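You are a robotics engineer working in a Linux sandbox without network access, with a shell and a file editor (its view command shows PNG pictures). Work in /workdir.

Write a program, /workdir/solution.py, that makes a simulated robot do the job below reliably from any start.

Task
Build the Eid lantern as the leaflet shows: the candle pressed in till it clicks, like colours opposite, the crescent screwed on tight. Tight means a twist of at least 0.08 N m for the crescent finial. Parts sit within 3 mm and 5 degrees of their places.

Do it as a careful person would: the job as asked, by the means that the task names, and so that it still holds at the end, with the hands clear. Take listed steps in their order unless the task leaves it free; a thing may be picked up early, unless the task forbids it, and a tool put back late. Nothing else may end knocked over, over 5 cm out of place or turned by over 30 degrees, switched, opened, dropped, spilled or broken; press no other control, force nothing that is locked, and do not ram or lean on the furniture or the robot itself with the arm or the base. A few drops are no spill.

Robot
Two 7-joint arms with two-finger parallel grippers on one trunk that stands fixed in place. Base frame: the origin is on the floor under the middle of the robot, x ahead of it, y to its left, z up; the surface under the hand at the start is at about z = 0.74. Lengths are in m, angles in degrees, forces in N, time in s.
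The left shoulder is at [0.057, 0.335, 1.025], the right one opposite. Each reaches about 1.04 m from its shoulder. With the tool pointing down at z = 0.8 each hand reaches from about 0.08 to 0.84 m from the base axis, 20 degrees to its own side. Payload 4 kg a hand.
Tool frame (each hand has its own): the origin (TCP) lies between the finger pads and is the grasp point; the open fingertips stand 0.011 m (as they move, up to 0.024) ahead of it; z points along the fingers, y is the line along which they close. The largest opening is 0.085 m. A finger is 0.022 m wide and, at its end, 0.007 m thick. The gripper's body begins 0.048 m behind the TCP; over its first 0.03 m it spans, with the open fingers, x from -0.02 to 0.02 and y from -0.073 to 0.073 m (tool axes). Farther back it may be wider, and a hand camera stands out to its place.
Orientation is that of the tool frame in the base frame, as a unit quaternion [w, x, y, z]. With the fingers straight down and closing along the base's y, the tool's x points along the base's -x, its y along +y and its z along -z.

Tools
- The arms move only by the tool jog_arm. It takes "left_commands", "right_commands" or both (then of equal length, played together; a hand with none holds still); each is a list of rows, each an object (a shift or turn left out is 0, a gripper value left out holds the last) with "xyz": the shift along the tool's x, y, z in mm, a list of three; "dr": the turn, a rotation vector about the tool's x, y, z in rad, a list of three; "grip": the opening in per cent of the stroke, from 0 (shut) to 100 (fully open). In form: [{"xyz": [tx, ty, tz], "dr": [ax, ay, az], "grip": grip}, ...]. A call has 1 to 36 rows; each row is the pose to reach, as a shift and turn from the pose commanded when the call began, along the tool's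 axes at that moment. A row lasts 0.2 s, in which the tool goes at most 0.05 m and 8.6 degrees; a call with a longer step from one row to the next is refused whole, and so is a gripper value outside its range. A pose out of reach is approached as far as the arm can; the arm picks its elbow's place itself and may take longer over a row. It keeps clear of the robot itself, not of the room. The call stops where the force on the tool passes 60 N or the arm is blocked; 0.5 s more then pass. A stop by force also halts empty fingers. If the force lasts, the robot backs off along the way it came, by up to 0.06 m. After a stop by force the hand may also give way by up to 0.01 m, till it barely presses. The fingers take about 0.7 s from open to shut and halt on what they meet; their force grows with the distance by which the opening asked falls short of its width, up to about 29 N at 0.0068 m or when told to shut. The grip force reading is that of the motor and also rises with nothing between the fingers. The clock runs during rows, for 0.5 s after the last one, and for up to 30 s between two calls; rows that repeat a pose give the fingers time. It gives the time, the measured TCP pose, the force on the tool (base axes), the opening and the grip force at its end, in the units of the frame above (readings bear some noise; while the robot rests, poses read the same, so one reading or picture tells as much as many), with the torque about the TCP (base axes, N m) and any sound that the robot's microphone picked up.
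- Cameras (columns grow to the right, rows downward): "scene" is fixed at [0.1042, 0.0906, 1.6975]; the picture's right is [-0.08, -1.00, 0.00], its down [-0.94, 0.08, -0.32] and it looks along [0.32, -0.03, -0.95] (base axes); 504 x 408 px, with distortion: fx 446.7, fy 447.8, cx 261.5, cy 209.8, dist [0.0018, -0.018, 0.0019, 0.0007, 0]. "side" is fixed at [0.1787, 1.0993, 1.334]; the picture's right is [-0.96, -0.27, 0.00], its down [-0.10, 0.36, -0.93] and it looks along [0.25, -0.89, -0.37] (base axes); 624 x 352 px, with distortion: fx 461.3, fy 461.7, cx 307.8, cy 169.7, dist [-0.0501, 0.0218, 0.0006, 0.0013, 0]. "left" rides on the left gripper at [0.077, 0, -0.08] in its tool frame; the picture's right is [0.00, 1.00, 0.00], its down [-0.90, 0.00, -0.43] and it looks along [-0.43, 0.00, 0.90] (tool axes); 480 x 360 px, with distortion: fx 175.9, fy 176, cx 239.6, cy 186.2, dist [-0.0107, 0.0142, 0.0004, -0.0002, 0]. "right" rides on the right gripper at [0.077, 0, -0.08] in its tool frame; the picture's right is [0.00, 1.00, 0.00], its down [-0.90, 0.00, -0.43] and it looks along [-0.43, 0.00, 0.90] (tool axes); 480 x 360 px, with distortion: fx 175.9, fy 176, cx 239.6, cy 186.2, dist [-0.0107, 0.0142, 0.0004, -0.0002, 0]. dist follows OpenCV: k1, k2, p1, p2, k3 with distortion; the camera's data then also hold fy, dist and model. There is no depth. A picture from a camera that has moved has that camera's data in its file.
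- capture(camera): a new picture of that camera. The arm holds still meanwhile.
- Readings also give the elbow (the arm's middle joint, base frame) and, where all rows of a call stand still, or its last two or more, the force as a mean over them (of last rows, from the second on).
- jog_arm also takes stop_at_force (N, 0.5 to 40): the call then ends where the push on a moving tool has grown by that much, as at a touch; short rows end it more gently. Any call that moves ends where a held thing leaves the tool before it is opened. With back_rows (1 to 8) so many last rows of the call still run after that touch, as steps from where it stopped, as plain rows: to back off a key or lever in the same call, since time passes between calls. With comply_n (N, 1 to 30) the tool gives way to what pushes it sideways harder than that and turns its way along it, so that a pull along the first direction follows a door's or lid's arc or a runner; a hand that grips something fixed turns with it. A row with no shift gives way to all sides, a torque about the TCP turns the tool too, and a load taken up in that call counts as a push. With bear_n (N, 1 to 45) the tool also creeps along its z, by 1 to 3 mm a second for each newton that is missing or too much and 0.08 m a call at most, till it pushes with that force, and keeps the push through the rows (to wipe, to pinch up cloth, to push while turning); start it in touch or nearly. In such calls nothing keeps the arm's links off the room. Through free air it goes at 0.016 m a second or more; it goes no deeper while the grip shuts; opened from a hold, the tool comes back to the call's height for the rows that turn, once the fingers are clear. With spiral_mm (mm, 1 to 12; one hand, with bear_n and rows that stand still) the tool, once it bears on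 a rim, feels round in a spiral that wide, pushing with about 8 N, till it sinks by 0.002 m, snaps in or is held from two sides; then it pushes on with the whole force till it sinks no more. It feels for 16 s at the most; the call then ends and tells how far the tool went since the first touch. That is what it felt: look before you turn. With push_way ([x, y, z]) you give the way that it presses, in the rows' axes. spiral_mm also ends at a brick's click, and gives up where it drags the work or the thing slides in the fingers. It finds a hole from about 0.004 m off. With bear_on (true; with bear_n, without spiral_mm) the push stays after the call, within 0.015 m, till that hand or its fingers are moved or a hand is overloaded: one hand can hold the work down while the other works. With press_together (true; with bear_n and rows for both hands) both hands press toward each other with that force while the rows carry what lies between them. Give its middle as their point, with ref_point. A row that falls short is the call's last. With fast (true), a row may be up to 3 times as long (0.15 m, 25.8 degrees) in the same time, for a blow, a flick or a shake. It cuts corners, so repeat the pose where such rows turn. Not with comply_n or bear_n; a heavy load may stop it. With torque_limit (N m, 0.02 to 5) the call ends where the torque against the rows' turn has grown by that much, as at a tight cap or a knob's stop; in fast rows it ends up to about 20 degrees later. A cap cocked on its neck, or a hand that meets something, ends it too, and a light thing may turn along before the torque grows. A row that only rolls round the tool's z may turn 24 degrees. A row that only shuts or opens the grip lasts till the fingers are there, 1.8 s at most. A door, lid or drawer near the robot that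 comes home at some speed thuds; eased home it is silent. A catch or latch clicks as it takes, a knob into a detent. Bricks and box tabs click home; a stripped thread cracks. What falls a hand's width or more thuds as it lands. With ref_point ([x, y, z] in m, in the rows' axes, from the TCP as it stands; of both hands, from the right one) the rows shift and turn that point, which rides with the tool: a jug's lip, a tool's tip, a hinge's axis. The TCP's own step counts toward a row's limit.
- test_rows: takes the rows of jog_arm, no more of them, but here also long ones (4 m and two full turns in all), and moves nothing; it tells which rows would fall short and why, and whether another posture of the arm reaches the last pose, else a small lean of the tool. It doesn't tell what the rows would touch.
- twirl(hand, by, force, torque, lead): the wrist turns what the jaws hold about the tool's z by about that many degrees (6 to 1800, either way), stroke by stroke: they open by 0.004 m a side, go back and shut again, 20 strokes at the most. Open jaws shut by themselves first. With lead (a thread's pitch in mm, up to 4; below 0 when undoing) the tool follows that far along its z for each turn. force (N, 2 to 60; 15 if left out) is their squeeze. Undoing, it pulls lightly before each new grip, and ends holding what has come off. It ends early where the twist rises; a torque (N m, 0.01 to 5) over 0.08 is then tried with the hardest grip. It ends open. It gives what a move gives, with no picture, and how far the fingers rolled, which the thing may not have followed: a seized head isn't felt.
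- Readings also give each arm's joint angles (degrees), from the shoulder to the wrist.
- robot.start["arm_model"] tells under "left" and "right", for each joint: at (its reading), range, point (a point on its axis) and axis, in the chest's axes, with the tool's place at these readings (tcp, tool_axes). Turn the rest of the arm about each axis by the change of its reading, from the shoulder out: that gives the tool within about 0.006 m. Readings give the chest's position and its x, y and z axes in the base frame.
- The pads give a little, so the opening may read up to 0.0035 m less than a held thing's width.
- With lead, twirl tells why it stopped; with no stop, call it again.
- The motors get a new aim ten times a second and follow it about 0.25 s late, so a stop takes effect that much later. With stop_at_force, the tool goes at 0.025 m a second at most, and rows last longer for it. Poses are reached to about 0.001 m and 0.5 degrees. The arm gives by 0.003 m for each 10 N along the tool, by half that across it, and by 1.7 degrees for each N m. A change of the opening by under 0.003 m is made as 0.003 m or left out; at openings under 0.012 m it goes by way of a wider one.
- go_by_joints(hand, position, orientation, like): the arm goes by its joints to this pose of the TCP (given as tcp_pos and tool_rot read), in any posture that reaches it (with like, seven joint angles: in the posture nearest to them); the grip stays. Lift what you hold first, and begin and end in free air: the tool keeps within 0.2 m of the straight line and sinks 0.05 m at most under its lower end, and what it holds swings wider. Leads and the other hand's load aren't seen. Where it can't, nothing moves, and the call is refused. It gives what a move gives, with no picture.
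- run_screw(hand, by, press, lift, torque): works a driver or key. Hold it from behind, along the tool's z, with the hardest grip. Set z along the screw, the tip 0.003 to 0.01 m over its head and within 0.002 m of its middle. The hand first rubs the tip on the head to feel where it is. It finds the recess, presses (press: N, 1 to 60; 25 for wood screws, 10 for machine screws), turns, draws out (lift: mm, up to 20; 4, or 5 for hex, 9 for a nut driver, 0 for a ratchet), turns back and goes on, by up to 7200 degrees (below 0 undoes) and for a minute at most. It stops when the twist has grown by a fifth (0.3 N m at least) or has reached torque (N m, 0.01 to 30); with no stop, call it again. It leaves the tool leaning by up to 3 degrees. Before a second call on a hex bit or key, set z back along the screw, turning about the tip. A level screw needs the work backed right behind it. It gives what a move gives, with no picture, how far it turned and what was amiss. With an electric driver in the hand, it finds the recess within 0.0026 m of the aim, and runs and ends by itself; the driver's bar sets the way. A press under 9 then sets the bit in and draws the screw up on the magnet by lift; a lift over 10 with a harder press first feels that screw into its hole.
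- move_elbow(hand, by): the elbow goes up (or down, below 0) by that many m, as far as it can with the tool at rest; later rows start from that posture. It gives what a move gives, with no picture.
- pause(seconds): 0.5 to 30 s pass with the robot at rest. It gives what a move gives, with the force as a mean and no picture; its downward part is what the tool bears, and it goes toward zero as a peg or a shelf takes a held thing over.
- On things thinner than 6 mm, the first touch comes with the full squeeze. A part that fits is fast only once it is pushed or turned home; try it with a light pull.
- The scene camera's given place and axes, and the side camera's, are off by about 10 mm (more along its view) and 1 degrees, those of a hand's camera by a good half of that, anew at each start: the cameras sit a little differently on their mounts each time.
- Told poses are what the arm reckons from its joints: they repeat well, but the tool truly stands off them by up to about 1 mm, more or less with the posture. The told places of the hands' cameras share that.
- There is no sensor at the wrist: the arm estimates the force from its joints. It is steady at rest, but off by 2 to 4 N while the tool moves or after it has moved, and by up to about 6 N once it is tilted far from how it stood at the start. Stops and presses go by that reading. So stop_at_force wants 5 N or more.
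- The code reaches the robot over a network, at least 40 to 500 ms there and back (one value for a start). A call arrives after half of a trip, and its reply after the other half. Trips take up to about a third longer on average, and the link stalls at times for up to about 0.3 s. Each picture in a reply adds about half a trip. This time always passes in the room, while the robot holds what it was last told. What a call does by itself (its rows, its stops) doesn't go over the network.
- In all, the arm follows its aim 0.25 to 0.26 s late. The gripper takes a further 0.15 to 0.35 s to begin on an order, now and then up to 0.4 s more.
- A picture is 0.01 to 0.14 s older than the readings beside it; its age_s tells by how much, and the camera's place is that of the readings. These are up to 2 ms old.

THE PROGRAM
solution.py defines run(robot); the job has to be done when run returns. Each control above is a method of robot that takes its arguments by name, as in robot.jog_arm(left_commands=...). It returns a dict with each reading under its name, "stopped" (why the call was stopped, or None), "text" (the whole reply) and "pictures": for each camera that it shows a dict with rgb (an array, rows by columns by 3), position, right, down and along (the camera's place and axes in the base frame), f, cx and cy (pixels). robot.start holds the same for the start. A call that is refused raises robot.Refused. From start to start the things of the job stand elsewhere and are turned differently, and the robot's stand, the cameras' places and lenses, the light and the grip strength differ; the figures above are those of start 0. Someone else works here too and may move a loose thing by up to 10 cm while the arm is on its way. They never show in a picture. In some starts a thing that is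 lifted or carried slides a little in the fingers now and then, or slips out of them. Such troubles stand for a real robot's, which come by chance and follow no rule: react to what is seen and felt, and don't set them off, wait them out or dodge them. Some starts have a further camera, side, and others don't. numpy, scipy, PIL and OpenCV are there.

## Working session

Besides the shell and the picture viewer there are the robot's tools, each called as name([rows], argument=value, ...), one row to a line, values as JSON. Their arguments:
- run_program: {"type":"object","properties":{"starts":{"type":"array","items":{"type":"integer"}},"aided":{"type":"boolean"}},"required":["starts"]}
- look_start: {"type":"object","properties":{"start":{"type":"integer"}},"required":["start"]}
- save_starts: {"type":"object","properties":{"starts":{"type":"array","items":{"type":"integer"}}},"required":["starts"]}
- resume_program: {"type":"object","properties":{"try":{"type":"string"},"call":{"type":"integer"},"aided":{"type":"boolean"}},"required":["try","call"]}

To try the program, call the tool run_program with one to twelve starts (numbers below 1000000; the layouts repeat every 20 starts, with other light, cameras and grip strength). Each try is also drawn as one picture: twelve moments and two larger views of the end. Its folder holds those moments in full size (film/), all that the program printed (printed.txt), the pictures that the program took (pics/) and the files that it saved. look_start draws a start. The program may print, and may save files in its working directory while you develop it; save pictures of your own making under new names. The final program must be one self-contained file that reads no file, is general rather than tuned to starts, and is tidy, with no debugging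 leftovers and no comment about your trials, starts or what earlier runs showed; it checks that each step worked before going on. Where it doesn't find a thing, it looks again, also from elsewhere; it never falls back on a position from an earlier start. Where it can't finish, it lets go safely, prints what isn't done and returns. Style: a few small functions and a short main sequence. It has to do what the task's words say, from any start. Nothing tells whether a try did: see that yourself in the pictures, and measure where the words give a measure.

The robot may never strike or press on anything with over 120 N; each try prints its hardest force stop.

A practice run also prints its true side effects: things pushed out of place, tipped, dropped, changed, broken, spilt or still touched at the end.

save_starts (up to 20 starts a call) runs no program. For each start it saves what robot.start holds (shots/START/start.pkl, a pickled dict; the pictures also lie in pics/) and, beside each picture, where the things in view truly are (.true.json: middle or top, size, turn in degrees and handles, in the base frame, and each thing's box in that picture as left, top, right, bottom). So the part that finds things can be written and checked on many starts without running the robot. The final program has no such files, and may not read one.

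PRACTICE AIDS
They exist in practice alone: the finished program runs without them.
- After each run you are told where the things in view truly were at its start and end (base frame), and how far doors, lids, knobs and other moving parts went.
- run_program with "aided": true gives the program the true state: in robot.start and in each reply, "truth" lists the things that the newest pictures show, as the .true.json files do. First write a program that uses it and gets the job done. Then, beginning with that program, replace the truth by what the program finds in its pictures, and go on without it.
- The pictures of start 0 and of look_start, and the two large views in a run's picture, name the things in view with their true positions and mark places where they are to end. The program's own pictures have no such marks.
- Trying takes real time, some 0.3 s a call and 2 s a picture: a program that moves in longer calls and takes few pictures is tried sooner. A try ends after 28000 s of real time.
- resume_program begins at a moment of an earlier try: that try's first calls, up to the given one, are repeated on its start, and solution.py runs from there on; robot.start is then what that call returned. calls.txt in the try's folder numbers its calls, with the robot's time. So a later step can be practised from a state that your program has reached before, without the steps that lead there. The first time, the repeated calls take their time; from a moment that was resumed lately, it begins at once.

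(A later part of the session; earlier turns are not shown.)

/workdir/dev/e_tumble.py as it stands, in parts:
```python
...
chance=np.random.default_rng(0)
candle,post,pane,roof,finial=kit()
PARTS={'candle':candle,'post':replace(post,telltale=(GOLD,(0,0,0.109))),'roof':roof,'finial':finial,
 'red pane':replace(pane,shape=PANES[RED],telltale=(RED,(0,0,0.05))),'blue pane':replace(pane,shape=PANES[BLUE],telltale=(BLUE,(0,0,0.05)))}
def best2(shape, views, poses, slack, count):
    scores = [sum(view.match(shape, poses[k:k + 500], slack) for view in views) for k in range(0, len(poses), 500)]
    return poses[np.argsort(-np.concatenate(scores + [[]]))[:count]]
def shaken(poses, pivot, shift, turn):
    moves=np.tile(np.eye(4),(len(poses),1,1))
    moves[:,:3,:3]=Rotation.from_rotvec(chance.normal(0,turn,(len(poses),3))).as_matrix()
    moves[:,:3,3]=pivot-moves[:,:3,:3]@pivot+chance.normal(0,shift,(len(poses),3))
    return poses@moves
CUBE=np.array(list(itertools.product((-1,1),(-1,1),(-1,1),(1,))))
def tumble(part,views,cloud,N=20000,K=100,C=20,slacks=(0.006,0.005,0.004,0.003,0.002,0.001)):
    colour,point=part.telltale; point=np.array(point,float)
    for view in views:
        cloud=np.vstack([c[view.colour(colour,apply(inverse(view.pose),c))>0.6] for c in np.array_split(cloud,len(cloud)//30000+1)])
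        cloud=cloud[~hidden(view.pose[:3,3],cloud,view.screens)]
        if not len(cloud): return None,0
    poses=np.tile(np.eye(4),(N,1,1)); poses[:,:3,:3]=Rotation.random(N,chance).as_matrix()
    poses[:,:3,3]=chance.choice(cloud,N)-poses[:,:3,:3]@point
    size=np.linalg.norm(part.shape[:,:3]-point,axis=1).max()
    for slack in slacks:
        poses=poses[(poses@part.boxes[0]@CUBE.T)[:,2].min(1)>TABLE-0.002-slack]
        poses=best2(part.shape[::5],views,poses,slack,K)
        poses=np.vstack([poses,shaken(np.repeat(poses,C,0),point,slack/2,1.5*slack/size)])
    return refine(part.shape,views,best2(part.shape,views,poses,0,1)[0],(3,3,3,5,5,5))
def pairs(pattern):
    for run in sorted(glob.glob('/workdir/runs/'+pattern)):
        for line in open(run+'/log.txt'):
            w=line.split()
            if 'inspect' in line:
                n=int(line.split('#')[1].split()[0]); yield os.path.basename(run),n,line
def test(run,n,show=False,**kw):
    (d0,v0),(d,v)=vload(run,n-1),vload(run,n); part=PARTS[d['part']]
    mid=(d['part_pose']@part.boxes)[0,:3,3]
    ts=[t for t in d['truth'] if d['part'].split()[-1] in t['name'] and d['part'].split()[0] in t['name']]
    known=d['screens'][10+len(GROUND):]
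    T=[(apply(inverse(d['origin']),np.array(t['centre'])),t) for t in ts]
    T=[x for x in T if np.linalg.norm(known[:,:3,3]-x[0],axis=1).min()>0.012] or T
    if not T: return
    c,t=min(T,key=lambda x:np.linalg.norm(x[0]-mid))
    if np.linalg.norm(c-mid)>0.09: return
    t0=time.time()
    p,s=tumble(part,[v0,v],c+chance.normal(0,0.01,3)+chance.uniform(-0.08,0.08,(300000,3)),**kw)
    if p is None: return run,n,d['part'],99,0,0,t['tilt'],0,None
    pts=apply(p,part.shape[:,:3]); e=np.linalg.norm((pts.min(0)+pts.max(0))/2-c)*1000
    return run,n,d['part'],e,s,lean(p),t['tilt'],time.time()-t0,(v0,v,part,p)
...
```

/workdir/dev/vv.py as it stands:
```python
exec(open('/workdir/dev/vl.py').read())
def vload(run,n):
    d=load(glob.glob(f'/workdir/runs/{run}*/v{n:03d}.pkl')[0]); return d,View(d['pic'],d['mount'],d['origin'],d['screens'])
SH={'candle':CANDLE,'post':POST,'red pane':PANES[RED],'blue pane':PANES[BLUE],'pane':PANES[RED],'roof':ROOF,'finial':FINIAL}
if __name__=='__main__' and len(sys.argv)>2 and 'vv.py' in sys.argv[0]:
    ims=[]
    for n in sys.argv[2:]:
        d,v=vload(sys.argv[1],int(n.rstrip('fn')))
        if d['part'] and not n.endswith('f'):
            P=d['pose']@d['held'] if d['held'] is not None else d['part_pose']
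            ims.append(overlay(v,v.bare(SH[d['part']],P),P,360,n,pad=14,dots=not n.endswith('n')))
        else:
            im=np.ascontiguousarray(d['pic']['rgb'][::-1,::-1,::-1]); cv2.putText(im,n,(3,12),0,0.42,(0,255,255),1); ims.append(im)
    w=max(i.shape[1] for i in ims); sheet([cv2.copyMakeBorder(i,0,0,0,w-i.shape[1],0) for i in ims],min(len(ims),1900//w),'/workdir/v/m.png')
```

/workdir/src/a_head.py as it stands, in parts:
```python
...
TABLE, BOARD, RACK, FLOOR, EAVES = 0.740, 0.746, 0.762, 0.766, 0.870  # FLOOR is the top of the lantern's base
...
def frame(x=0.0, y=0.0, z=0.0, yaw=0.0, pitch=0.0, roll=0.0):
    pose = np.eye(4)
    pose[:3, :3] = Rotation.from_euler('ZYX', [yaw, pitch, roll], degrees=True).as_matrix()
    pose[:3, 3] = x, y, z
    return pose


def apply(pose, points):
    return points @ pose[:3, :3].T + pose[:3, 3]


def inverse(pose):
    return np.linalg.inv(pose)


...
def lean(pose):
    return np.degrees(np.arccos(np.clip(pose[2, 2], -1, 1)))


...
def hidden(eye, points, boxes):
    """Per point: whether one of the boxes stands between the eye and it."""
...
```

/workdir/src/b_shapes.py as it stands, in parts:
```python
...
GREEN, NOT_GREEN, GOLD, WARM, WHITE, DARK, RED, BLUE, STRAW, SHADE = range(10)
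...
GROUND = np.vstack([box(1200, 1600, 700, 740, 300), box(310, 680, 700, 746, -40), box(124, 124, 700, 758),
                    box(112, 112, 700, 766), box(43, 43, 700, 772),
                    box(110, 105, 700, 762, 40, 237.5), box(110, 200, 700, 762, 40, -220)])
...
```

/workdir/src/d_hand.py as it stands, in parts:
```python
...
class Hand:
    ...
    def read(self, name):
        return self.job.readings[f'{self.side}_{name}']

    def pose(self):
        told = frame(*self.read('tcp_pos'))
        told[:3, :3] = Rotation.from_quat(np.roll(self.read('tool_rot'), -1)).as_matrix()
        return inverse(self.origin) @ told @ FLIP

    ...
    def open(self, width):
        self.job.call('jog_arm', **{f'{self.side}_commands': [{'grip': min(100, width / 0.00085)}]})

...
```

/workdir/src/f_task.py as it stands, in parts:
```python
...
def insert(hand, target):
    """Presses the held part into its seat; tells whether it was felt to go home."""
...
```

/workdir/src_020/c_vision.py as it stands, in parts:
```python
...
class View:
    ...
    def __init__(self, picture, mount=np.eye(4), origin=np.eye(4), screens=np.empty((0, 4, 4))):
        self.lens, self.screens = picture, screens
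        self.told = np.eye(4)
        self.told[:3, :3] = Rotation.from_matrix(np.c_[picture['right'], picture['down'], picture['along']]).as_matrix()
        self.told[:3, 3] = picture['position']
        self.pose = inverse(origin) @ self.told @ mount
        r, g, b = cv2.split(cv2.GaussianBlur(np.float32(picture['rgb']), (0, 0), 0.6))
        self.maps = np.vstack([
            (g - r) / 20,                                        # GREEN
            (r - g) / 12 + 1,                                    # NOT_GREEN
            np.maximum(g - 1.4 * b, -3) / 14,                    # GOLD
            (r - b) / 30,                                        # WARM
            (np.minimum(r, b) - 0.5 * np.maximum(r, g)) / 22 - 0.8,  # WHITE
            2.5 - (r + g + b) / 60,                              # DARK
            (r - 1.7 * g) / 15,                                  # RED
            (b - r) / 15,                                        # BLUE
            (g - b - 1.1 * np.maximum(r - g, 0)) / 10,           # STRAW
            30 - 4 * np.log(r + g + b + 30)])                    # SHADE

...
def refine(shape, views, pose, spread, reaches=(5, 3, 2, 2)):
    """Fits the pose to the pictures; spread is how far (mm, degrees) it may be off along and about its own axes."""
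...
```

View /workdir/v/m.png

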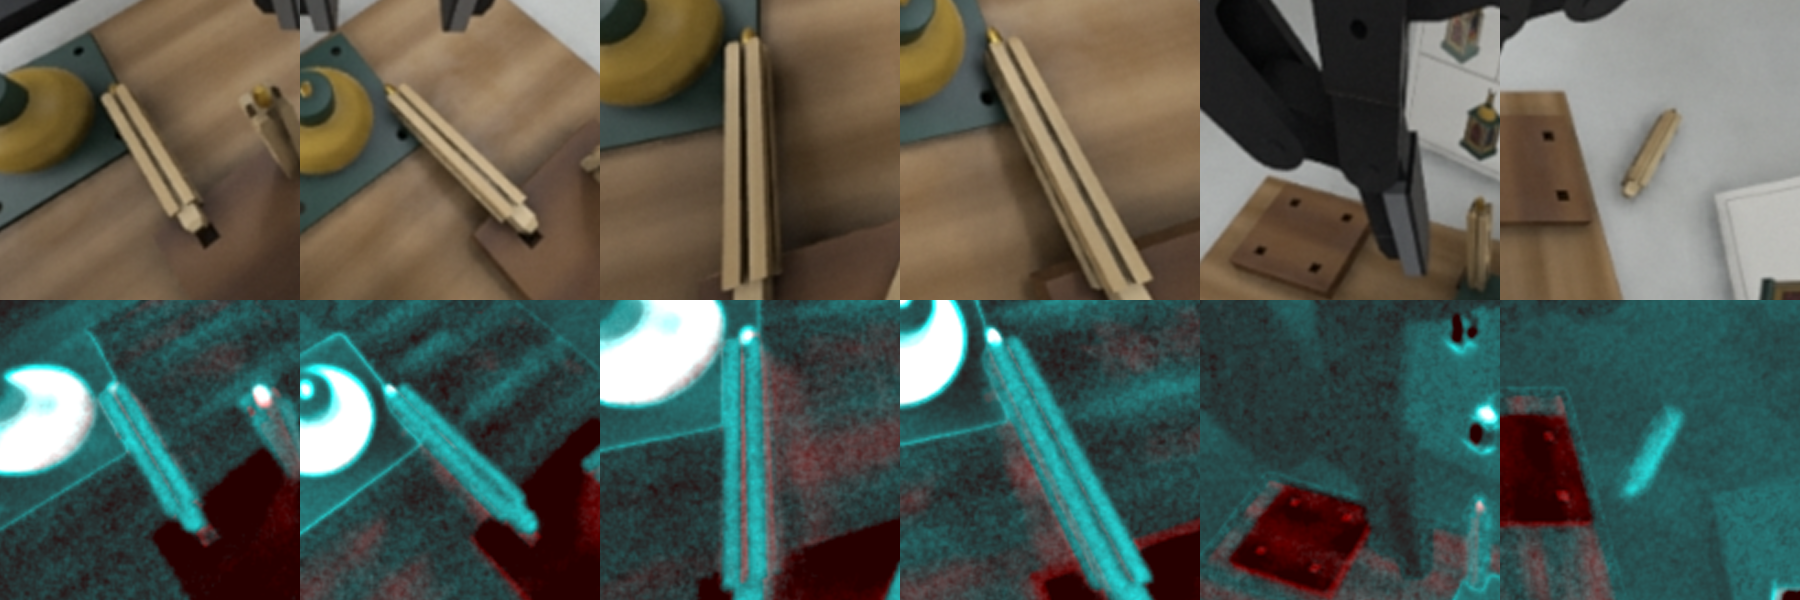

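```bash
cd /workdir && python3 - <<'E'
import sys; sys.path.insert(0,'dev'); from sub import *
sub('c_vision.py',("""            (g - b - 1.1 * np.maximum(r - g, 0)) / 10,           # STRAW
""","""            np.minimum(g - b - 1.1 * np.maximum(r - g, 0), 1.5 * b - 0.6 * g) / 10,  # STRAW
"""))
s=open('/workdir/dev/e_tumble.py').read()
a=s.index('def tumble'); b=s.index('def pairs')
s=s[:a]+'''def tumble(part,views,cloud,twins,N=20000,K=100,C=20,slacks=(0.006,0.005,0.004,0.003,0.002,0.001),G=3000):
    colour,point=part.telltale; point=np.array(point,float)
    def own(points):
        return ~np.all([hidden(view.pose[:3,3],2*points-view.pose[:3,3],twins) for view in views],0)
    strength=np.min([view.colour(colour,apply(inverse(view.pose),cloud.reshape(100,-1,3))).ravel() for view in views],0)
    order=np.argsort(-np.nan_to_num(strength))[:20000]; cloud=cloud[order[strength[order]>0.6]]
    for view in views: cloud=cloud[~hidden(view.pose[:3,3],cloud,view.screens)]
    cloud=cloud[own(cloud)][:G]
    if not len(cloud): return None,0
    poses=np.tile(np.eye(4),(N,1,1)); poses[:,:3,:3]=Rotation.random(N,chance).as_matrix()
    poses[:,:3,3]=chance.choice(cloud,N)-poses[:,:3,:3]@point
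    size=np.linalg.norm(part.shape[:,:3]-point,axis=1).max()
    flip=frame(*point)@frame(roll=180)@frame(*-point)
    for slack in slacks:
        poses=poses[((poses@part.boxes[0]@CUBE.T)[:,2].min(1)>TABLE-0.002-slack)&own((poses@np.r_[point,1])[:,:3])]
        poses=best2(part.shape[::5 if slack>0.0035 else 2],views,poses,slack,K)
        poses=np.vstack([poses,poses@flip,shaken(np.repeat(poses,C,0),point,slack/2,1.5*slack/size)])
    if not len(poses): return None,0
    return refine(part.shape,views,best2(part.shape,views,poses,0,1)[0],(3,3,3,5,5,5))
def twins_of(d,part):
    known=d['screens'][10+len(GROUND):]
    half=np.linalg.norm(known[:,:3,:3],axis=1); mine=np.linalg.norm(part.boxes[0,:3,:3],axis=0)
    out=[]
    for k,h in zip(known,half):
        if abs(h-mine).max()<1e-4:
            if 'pane' in d['part']:
                t=min(d['truth'],key=lambda t:np.linalg.norm(apply(inverse(d['origin']),np.array(t['centre']))-k[:3,3]))
                if t['name'].split()[0]!=d['part'].split()[0]: continue
            out.append(k@np.diag([*(1+0.004/h),1]))
    return np.array(out).reshape(-1,4,4)
'''+s[b:]
s=s.replace("(300000,3)),**kw)","(300000,3)),twins_of(d,part),**kw)").replace("replace(post,telltale=(GOLD,(0,0,0.109)))","replace(post,telltale=(STRAW,(0,0,0.05)))")
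s+='''
def stest(run,n,name,**kw):
    d,v=vload(run,n); part=PARTS[name]; d['part']=name
    v.screens=d['screens']=np.array([k for k in d['screens']])
    t0=time.time(); cloud=np.array([-0.02,0,0.765])+chance.uniform(-1,1,(300000,3))*[0.26,0.45,0.025]
    tw=twins_of(d,part)
    p,s=tumble(part,[v],cloud,tw,**kw)
    ts=[t for t in d['truth'] if name.split()[-1] in t['name'] and name.split()[0] in t['name']]
    known=d['screens'][10+len(GROUND):]
    T=[(apply(inverse(d['origin']),np.array(t['centre'])),t) for t in ts]
    T=[x for x in T if np.linalg.norm(known[:,:3,3]-x[0],axis=1).min()>0.012]
    if p is None: print(run,n,name,'none',len(T)); return
    m=(p@part.boxes)[0,:3,3]
    print(run,n,name,'score %.2f'%s,'at',m*1000,'lean %.0f'%lean(p),'err %.0f'%(1000*np.linalg.norm(m-T[0][0])) if T else 'not in view','%.1fs'%(time.time()-t0))
'''
open('/workdir/dev/e_tumble.py','w').write(s)
E
timeout 250 python3 dev/e_tumble.py | awk '{print}' ; cat > /tmp/s.py <<'E'
exec(open('/workdir/dev/e_tumble.py').read())
for run in ('020_start0','020_start1','024_start17','019_start3'):
    for line in open(f'/workdir/runs/{run}/log.txt'):
        if 'survey' in line and ('post' in line or 'pane' in line):
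            n=int(line.split('#')[1].split()[0])
            if n<70: stest(run,n,'post' if 'post' in line else ' '.join(line.split('survey')[1].split()[1:3]))
E
timeout 300 python3 /tmp/s.py
```

```text
024_start17 21 candle err 2.2 score 0.84 lean 1 true 0  2.5s 0.839
024_start17 25 post err 83.4 score 0.16 lean 30 true 0  2.5s 0.529
024_start17 29 post err 1.3 score 0.46 lean 0 true 0  2.5s 0.461
024_start17 33 post err 12.8 score 0.38 lean 179 true 0  2.4s 0.45
024_start17 37 post err 0.8 score 0.48 lean 0 true 0  2.4s 0.49
024_start17 41 red pane err 1.2 score 0.58 lean 1 true 0  1.8s 0.657
024_start17 44 red pane err 1.2 score 0.45 lean 1 true 0  2.0s 0.447
024_start17 46 red pane err 99.0 score 0.00 lean 0 true 0  0.0s 0.402
024_start17 48 red pane err 1.9 score 0.63 lean 104 true 103  1.4s -0.01
020_start0 21 candle err 1.6 score 0.79 lean 1 true 0  2.4s 0.794
020_start0 25 post err 0.8 score 0.46 lean 0 true 0  2.9s 0.466
020_start0 28 post err 1.0 score 0.49 lean 1 true 0  3.1s -0.0178
020_start1 21 candle err 1.8 score 0.81 lean 1 true 0  2.0s 0.806
020_start1 25 post err 19.5 score 0.37 lean 179 true 0  2.6s 0.485
020_start1 28 post err 88.6 score 0.22 lean 135 true 96  2.8s 0.00839
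020_start1 33 post err 1.1 score 0.55 lean 95 true 96  2.5s 0.488
020_start1 39 post err 1.5 score 0.53 lean 1 true 0  2.6s 0.511
020_start1 42 post err 1.2 score 0.51 lean 0 true 0  2.5s 0.517
020_start1 46 post err 0.7 score 0.50 lean 0 true 0  3.1s 0.501
020_start1 49 post err 0.4 score 0.55 lean 0 true 0  2.4s 0.547
020_start1 53 post err 1.1 score 0.52 lean 0 true 0  2.4s 0.518
019_start3 52 blue pane err 0.7 score 0.42 lean 178 true 2  1.8s 0.422
019_start3 54 blue pane err 1.6 score 0.62 lean 88 true 90  1.4s -0.0896
019_start3 56 blue pane err 1.8 score 0.61 lean 89 true 90  1.6s -0.086
019_start3 58 blue pane err 1.9 score 0.58 lean 89 true 90  1.6s -0.0778
019_start3 60 blue pane err 2.3 score 0.63 lean 88 true 90  1.5s -0.094
024_start15 61 roof err 3.3 score 0.67 lean 0 true 0  1.8s 0.672
024_start15 65 finial err 1.5 score 0.60 lean 87 true 90  1.3s 0.603
024_start15 73 finial err 3.9 score 0.69 lean 109 true 113  1.3s 0.633
024_start15 76 finial err 4.6 score 0.51 lean 91 true 113  1.4s 0.585
024_start15 79 finial err 4.0 score 0.50 lean 93 true 113  1.4s 0.561
024_start15 83 finial err 1.1 score 0.63 lean 84 true 90  1.6s 0.607
024_start15 87 finial err 1.4 score 0.60 lean 4 true 0  1.7s 0.614
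024_start15 91 finial err 1.6 score 0.52 lean 2 true 0  2.0s 0.525
020_start0 29 post score 0.46 at [ 125.03 -360.42  784.34] lean 58 err 510 1.8s
020_start0 30 post score 0.36 at [-126.4  -146.54  791.9 ] lean 16 err 312 1.4s
020_start0 31 post score 0.30 at [-143.41  164.07  833.67] lean 171 err 157 1.6s
020_start0 32 post score 0.41 at [-118.18  200.31  787.82] lean 25 err 144 1.2s
020_start0 33 post score 0.49 at [-148.03 -143.17  790.87] lean 18 err 319 1.3s
020_start0 34 post score 0.39 at [-144.33 -150.6   789.22] lean 32 err 323 1.3s
020_start0 35 post score 0.42 at [-131.98  159.9   792.56] lean 31 err 144 1.4s
020_start0 44 post score 0.39 at [  42.9  -369.28  768.7 ] lean 121 err 506 1.2s
020_start0 45 post score 0.19 at [-145.55 -136.42  796.49] lean 162 err 311 1.4s
020_start0 46 post score 0.25 at [-149.67  166.32  797.03] lean 5 err 162 1.3s
020_start0 51 post score 0.40 at [  38.34 -356.84  779.67] lean 62 err 493 1.4s
020_start0 52 post score 0.33 at [ 188.04 -144.42  796.41] lean 37 err 332 1.2s
020_start0 53 post score 0.24 at [-142.89  166.69  861.44] lean 170 err 163 1.4s
020_start0 58 post score 0.42 at [  38.8  -351.88  782.73] lean 63 err 488 1.3s
020_start0 59 post score 0.29 at [ 186.12 -148.39  792.4 ] lean 52 err 334 1.4s
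020_start0 60 post score 0.39 at [-151.19  166.9   844.  ] lean 172 err 167 1.5s
020_start0 65 post score 0.30 at [-154.78 -132.98  791.31] lean 25 err 313 1.4s
020_start0 66 post score 0.33 at [  31.72 -172.63  938.39] lean 48 err 333 1.2s
020_start0 67 post score 0.31 at [-147.46  169.    795.65] lean 3 err 161 1.4s
020_start1 29 post score 0.37 at [ 62.53  40.83 932.08] lean 53 err 265 1.2s
020_start1 30 post score 0.38 at [241.27 108.01 793.4 ] lean 56 err 320 1.4s
020_start1 31 post score 0.48 at [-71.29 204.42 799.43] lean 77 err 36 1.2s
020_start1 57 post score 0.35 at [  47.29 -310.57  773.53] lean 54 err 588 1.5s
020_start1 58 post score 0.36 at [242.29 107.69 794.37] lean 57 err 171 1.1s
020_start1 59 post score 0.22 at [-144.98  131.12  788.77] lean 12 err 355 1.3s
020_start1 60 post score 0.30 at [-139.25  119.62  789.51] lean 14 err 354 1.1s
020_start1 61 post score 0.21 at [ 117.62 -346.72  776.53] lean 116 err 612 1.3s
020_start1 62 post score 0.25 at [-144.55  -38.12  791.64] lean 132 err 446 1.2s
020_start1 63 post score 0.38 at [-149.49  169.58  791.46] lean 35 err 347 1.1s
020_start1 64 post score 0.27 at [ 122.58 -199.62  771.93] lean 143 err 465 1.3s
020_start1 65 post score 0.28 at [   3.84 -302.44  793.68] lean 28 err 593 1.1s
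020_start1 66 post score 0.34 at [-151.22  -40.4   785.68] lean 39 err 451 1.3s
020_start1 67 post score 0.26 at [-133.09  109.03  873.59] lean 15 err 372 1.1s
020_start1 68 post score 0.35 at [  26.32 -323.36  784.18] lean 147 err 606 1.5s
020_start1 69 post score 0.26 at [-153.36  -45.66  788.32] lean 134 err 457 1.2s
024_start17 49 red pane none 1
024_start17 50 red pane score 0.40 at [ 108.45 -267.67  787.32] lean 140 err 45 0.7s
024_start17 51 red pane none 0
024_start17 52 red pane none 0
024_start17 53 red pane none 0
```

```bash
cd /workdir; ls; wc -l src/*; cat src/a_head.py src/b_shapes.py
```

```text
dev
pics
runs
shots
solution.py
src
src_015
src_020
start0
v
   97 src/a_head.py
  131 src/b_shapes.py
  154 src/c_vision.py
  156 src/d_hand.py
  156 src/e_find.py
  293 src/f_task.py
  987 total
"""Builds the Eid lantern: candle, four posts, red panes, blue panes, roof, crescent finial.

Poses are 4 x 4 matrices in the bench frame: its origin lies on the floor under the lantern's base
and its x points away from the robot. Poses are in metres and degrees, the sizes of things in mm.
"""
import itertools
from dataclasses import dataclass, replace

import cv2
import numpy as np
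from scipy.optimize import least_squares
from scipy.spatial.transform import Rotation

TABLE, BOARD, RACK, FLOOR, EAVES = 0.740, 0.746, 0.762, 0.766, 0.870  # FLOOR is the top of the lantern's base
UP = np.array([0.0, 0.0, 1.0])
CORNERS = [(1, -1), (-1, -1), (1, 1), (-1, 1)]


class Stuck(Exception):
    """The job cannot go on."""


class Missed(Stuck):
    """An attempt failed; another one may succeed."""


# ---------------------------------------------------------------- poses and boxes

def frame(x=0.0, y=0.0, z=0.0, yaw=0.0, pitch=0.0, roll=0.0):
    pose = np.eye(4)
    pose[:3, :3] = Rotation.from_euler('ZYX', [yaw, pitch, roll], degrees=True).as_matrix()
    pose[:3, 3] = x, y, z
    return pose


def apply(pose, points):
    return points @ pose[:3, :3].T + pose[:3, 3]


def inverse(pose):
    return np.linalg.inv(pose)


def unit(v):
    return v / (np.linalg.norm(v, axis=-1, keepdims=True) + 1e-12)


def raised(pose, by):
    return frame(z=by) @ pose


def backed(pose, by):
    """A hand's pose drawn back as nearly upward as the part between its fingers allows."""
    return frame(*by * unit(UP - pose[2, 1] * pose[:3, 1])) @ pose


def lean(pose):
    return np.degrees(np.arccos(np.clip(pose[2, 2], -1, 1)))


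def distance(one, other):
    return np.linalg.norm(one[:3, 3] - other[:3, 3])


def aside(one, other):
    return np.linalg.norm(one[:2, 3] - other[:2, 3])


def turns(step, end=360):
    return np.array([frame(yaw=yaw) for yaw in np.arange(0, end, step)])


def box(width, depth, z0, z1, x=0.0, y=0.0):
    """A box, as the map that takes the cube from -1 to 1 onto it."""
    size = np.diag([width / 2000, depth / 2000, (z1 - z0) / 2000, 1])
    return (frame(x / 1000, y / 1000, (z0 + z1) / 2000) @ size)[None]


def gap(boxes, others):
    """The least distance between two sets of boxes; below 0 where they overlap."""
    one, other = np.broadcast_arrays(boxes.reshape(-1, 1, 4, 4), others)
    sides = np.concatenate([one[..., :3, :3], other[..., :3, :3]], -1).swapaxes(-1, -2)
    across = np.cross(sides[..., :3, None, :], sides[..., None, 3:, :]).reshape(*sides.shape[:2], 9, 3)
    axes = unit(np.concatenate([sides, across + 1e-9], -2))
    apart = abs(axes @ (one - other)[..., :3, 3:])[..., 0] - abs(axes @ sides.swapaxes(-1, -2)).sum(-1)
    return apart.max(-1).min()


def hidden(eye, points, boxes):
    """Per point: whether one of the boxes stands between the eye and it."""
    into = inverse(boxes)
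    start, ray = (into @ np.r_[eye, 1])[:, None, :3], (points - eye) @ into[:, :3, :3].swapaxes(1, 2) + 1e-9
    low, high = (-1 - start) / ray, (1 - start) / ray
    enter, leave = np.minimum(low, high).max(-1), np.maximum(low, high).min(-1)
    return ((0 < enter) & (enter < np.minimum(leave, 0.985))).any(0)


# ---------------------------------------------------------------- what the parts look like
# A shape is a table of edge samples: point, tangent, the normals of the two faces that meet
# there, and the colour that is stronger inside the edge than outside.

GREEN, NOT_GREEN, GOLD, WARM, WHITE, DARK, RED, BLUE, STRAW, SHADE = range(10)


def rectangle(w, h, x=0.0, y=0.0):
    return np.array([(-w, -h), (w, -h), (w, h), (-w, h)]) / 2 + (x, y)


def arc(r, x=0.0, y=0.0, start=0, end=345, count=24):
    a = np.radians(np.linspace(start, end, count))
    return np.c_[x + r * np.cos(a), y + r * np.sin(a)]


def prism(outline, z0, z1, colour, place=np.eye(4), gap=4.0):
    """Edges of an anticlockwise outline drawn out from z0 to z1; a flat mark if the two are equal."""
    corners = np.c_[outline, np.zeros(len(outline))]
    sides = np.roll(corners, -1, 0) - corners
    normals = np.cross(unit(sides), UP)
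    rows = []
    for k, (corner, side, normal) in enumerate(zip(corners, sides, normals)):
        count = max(1, round(np.linalg.norm(side) / gap))
        for p in corner + np.outer((np.arange(count) + 0.5) / count, side):
            rows.append([p + z1 * UP, unit(side), UP, normal if z1 > z0 else 0.02 * normal - UP])
            if z1 > z0:
                rows.append([p + z0 * UP, unit(side), -UP, normal])
        rows += [[corner + z * UP, UP, normals[k - 1], normal] for z in np.arange(z0 + gap / 2, z1 - 1, gap)]
    rows = np.array(rows) @ place[:3, :3].T
    rows[:, 0] = rows[:, 0] / 1000 + place[:3, 3]
    return np.c_[rows.reshape(-1, 12), np.full(len(rows), colour)].astype(np.float32)


UPRIGHT = frame(roll=90)
HOLES = np.vstack([prism(rectangle(10, 10, 41 * i, 41 * j), 0, 0, DARK, gap=2.5) for i, j in CORNERS])
PLINTH = np.vstack([HOLES, prism(rectangle(112, 112), -20, 0, GREEN, gap=7)])
BASE = np.vstack([PLINTH, prism(arc(21.5), 6, 6, WARM), prism(arc(19), 6, 6, GREEN)])
CANDLE = np.vstack([prism(arc(18.8), 0, 19.5, WHITE), prism(arc(18.8), 19.5, 19.5, WHITE),
                    prism(arc(4, end=330, count=12), 22.6, 32.8, WARM, gap=2)])
ROOF = np.vstack([prism(rectangle(108, 108), 0, 4.5, GREEN, gap=6), prism(arc(38.4), 15, 15, WARM),
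                  prism(arc(14.5), 34, 56, GREEN),
                  *[prism(arc(3.75, 41 * i, 41 * j, 0, 315, 8), 4.5, 4.5, NOT_GREEN) for i, j in CORNERS]])
CRESCENT = np.vstack([arc(13.8, 0, 30.8, 145, 395, 15), arc(11.3, 0, 37.7, 346, 194, 9)])
FINIAL = np.vstack([prism(arc(12.4), 0, 14.8, GOLD, gap=3), prism(CRESCENT, -1.6, 1.6, GOLD, UPRIGHT)])
PIN = np.vstack([prism(arc(3, end=315, count=8), 104, 110, GOLD, gap=2), prism(arc(1.6, end=270, count=4), 114, 114, GOLD)])
POST = np.vstack([PIN, prism(rectangle(16, 16), -1.5, 104, STRAW), prism(rectangle(9.4, 9.4), -14, -2, STRAW),
                  *[prism(rectangle(3.6, 92, y=50), 8, 8, SHADE, turn @ UPRIGHT, gap=4) for turn in turns(90)]])
ARCH = np.vstack([arc(32, -8, 62, 0, 75.5, 6), arc(32, 8, 62, 119.6, 180, 5), [(-24, 12), (24, 12)]])
PANES = {colour: np.vstack([prism(rectangle(72, 102, y=51), -1.5, 1.5, GOLD, UPRIGHT),
                            *[prism(ARCH, 1.5, 1.5, colour, turn @ UPRIGHT) for turn in turns(180)]])
         for colour in (RED, BLUE)}


# ---------------------------------------------------------------- the kit and its jig

@dataclass(eq=False)
class Part:
    name: str
    shape: np.ndarray
    boxes: np.ndarray
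    telltale: tuple           # a colour, and a point at which the part shows it
    rests: list               # the ways it can stand or lie loose, each turned all round
    alike: np.ndarray         # turns about its axis that make no difference in its seat
    grips: list               # poses of the hand on it, each with the width between the fingers
    depth: float              # how far it goes into its seat
    push: float               # the force that seats it, in N
    sure: float               # the match above which two views surely show it
    marks: np.ndarray = None  # edges that show the holding hand how far it has slid
    righting: list = ()       # grips by which it can be turned upright when it lies
    shifting: list = ()       # further grips by which it can then at least be moved
    pose: np.ndarray = None   # where it was last seen


def grips(width, place, step, pitches=(0,), past=0.0):
    """Grips with the fingertips at a place on a part, or so far past it, turned all round its z."""
    tip = frame(z=fingertip(width) - past)
    return [(place @ turn @ frame(pitch=pitch) @ tip, width) for turn in turns(step) for pitch in pitches]


def fingertip(opening):
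    """How far the fingertips stand ahead of the TCP."""
    return 0.0245 - 0.0135 * (opening / 0.085) ** 2.2


def side_grips(width, heights, pasts, step=360, pitches=(0,), yaw=90):
    """Grips from above on a lying part, with the camera toward its top."""
    return [grip for z in heights for past in pasts
            for grip in grips(width, frame(z=z, roll=-90) @ frame(yaw=yaw), step, pitches, past)]


def fallen(thickness, height, props):
    """The ways a part can lie: each with its middle raised by so much and its top tilted up by so many degrees."""
    return [turns(6) @ frame(z=thickness / 2 + lift, roll=90 - tilt) @ frame(z=-height / 2) for lift, tilt in props]


def kit():
    """The candle, a post, a pane, the roof and the finial."""
    leans, props = (0, -15, 15), [(0, 0), (0.016, 0), (0.009, 10), (0.009, -10)]
    candle = Part('candle', CANDLE, box(36, 36, 0, 24), (WARM, (0, 0, 0.027)), [turns(360)], turns(30),
                  grips(0.0376, frame(z=0.0097), 15, leans), 0.006, 25, 0.45, CANDLE)
    post = Part('post', POST, np.vstack([box(16, 16, 0, 104), box(6, 6, -14, 114)]), (STRAW, (0.005, 0.008, 0.05)),
                fallen(0.016, 0.1, props), turns(90), grips(0.016, frame(z=0.0675), 90, leans), 0.014, 15, 0.25, PIN,
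                side_grips(0.016, (0.04, 0.02), (0.005,)), side_grips(0.016, (0.05, 0.02, 0.085), (0.005,), 180, (0, -25, 25)))
    pane = Part('pane', PANES[RED], box(72, 3, 0, 102), None,
                fallen(0.003, 0.102, [*props, (0.035, 42)]), turns(180), grips(0.003, frame(z=0.07), 180, leans), 0.104, 8, 0.25, None,
                side_grips(0.072, (0.045, 0.035, 0.02), (0.002,)), side_grips(0.072, (0.05, 0.035, 0.02, 0.07, 0.088), (0.002,), 180, (0, -25, 25)))
    roof = Part('roof', ROOF, np.vstack([box(108, 108, 0, 5), box(70, 70, 0, 28), box(28, 28, 0, 56), box(6, 6, 0, 65)]),
                (GOLD, (0.028, 0, 0.02)), [turns(7.5, 90)], turns(90), grips(0.030, frame(z=0.0405), 15, leans), 0.010, 12, 0.4, ROOF)
    finial = Part('finial', FINIAL, box(26, 26, 0, 38), (GOLD, (0, 0, 0.007)),
                  [fallen(0.026, 0.03, [(0, 0)])[0][::2], turns(15, 180)], turns(30), grips(0.026, frame(z=0.0025), 180), 0.0035, 6, 0.4, FINIAL,
                  grips(0.026, frame(z=0.014, yaw=90), 180, (62, 70), 0.006),
                  side_grips(0.026, (0.009,), (0.006, 0.0035), 180, (0, -25, 25)) + side_grips(0.037, (0.019,), (0.005, 0.0025), 180, (0, -25, 25), 0))
    return candle, post, pane, roof, finial


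POST_RACK = [frame(x, y, RACK) for y in (0.205, 0.27) for x in (0.005, 0.075)]
PANE_RACK = [frame(x, y, BOARD, 90) for y in (-0.17, -0.27) for x in (0.005, 0.075)]
GROUND = np.vstack([box(1200, 1600, 700, 740, 300), box(310, 680, 700, 746, -40), box(124, 124, 700, 758),
                    box(112, 112, 700, 766), box(43, 43, 700, 772),
                    box(110, 105, 700, 762, 40, 237.5), box(110, 200, 700, 762, 40, -220)])
KEEP_OUT = np.vstack([box(400, 800, 700, 1010, 385), box(1000, 400, 700, 900, 0, 720), box(1000, 400, 700, 900, 0, -720)])
CUSHION = box(1200, 1600, 700, 812)  # as high as a loose part, wherever one may have been put


def spots(x, y, half_x, half_y, step=0.004):
    """Points of the board and the table, in a rectangle about x and y."""
    grid = np.mgrid[x - half_x:x + half_x:step, y - half_y:y + half_y:step].reshape(2, -1).T
    return np.c_[grid, np.where((abs(grid - (-0.04, 0)) < (0.155, 0.34)).all(1), BOARD, TABLE)]
```

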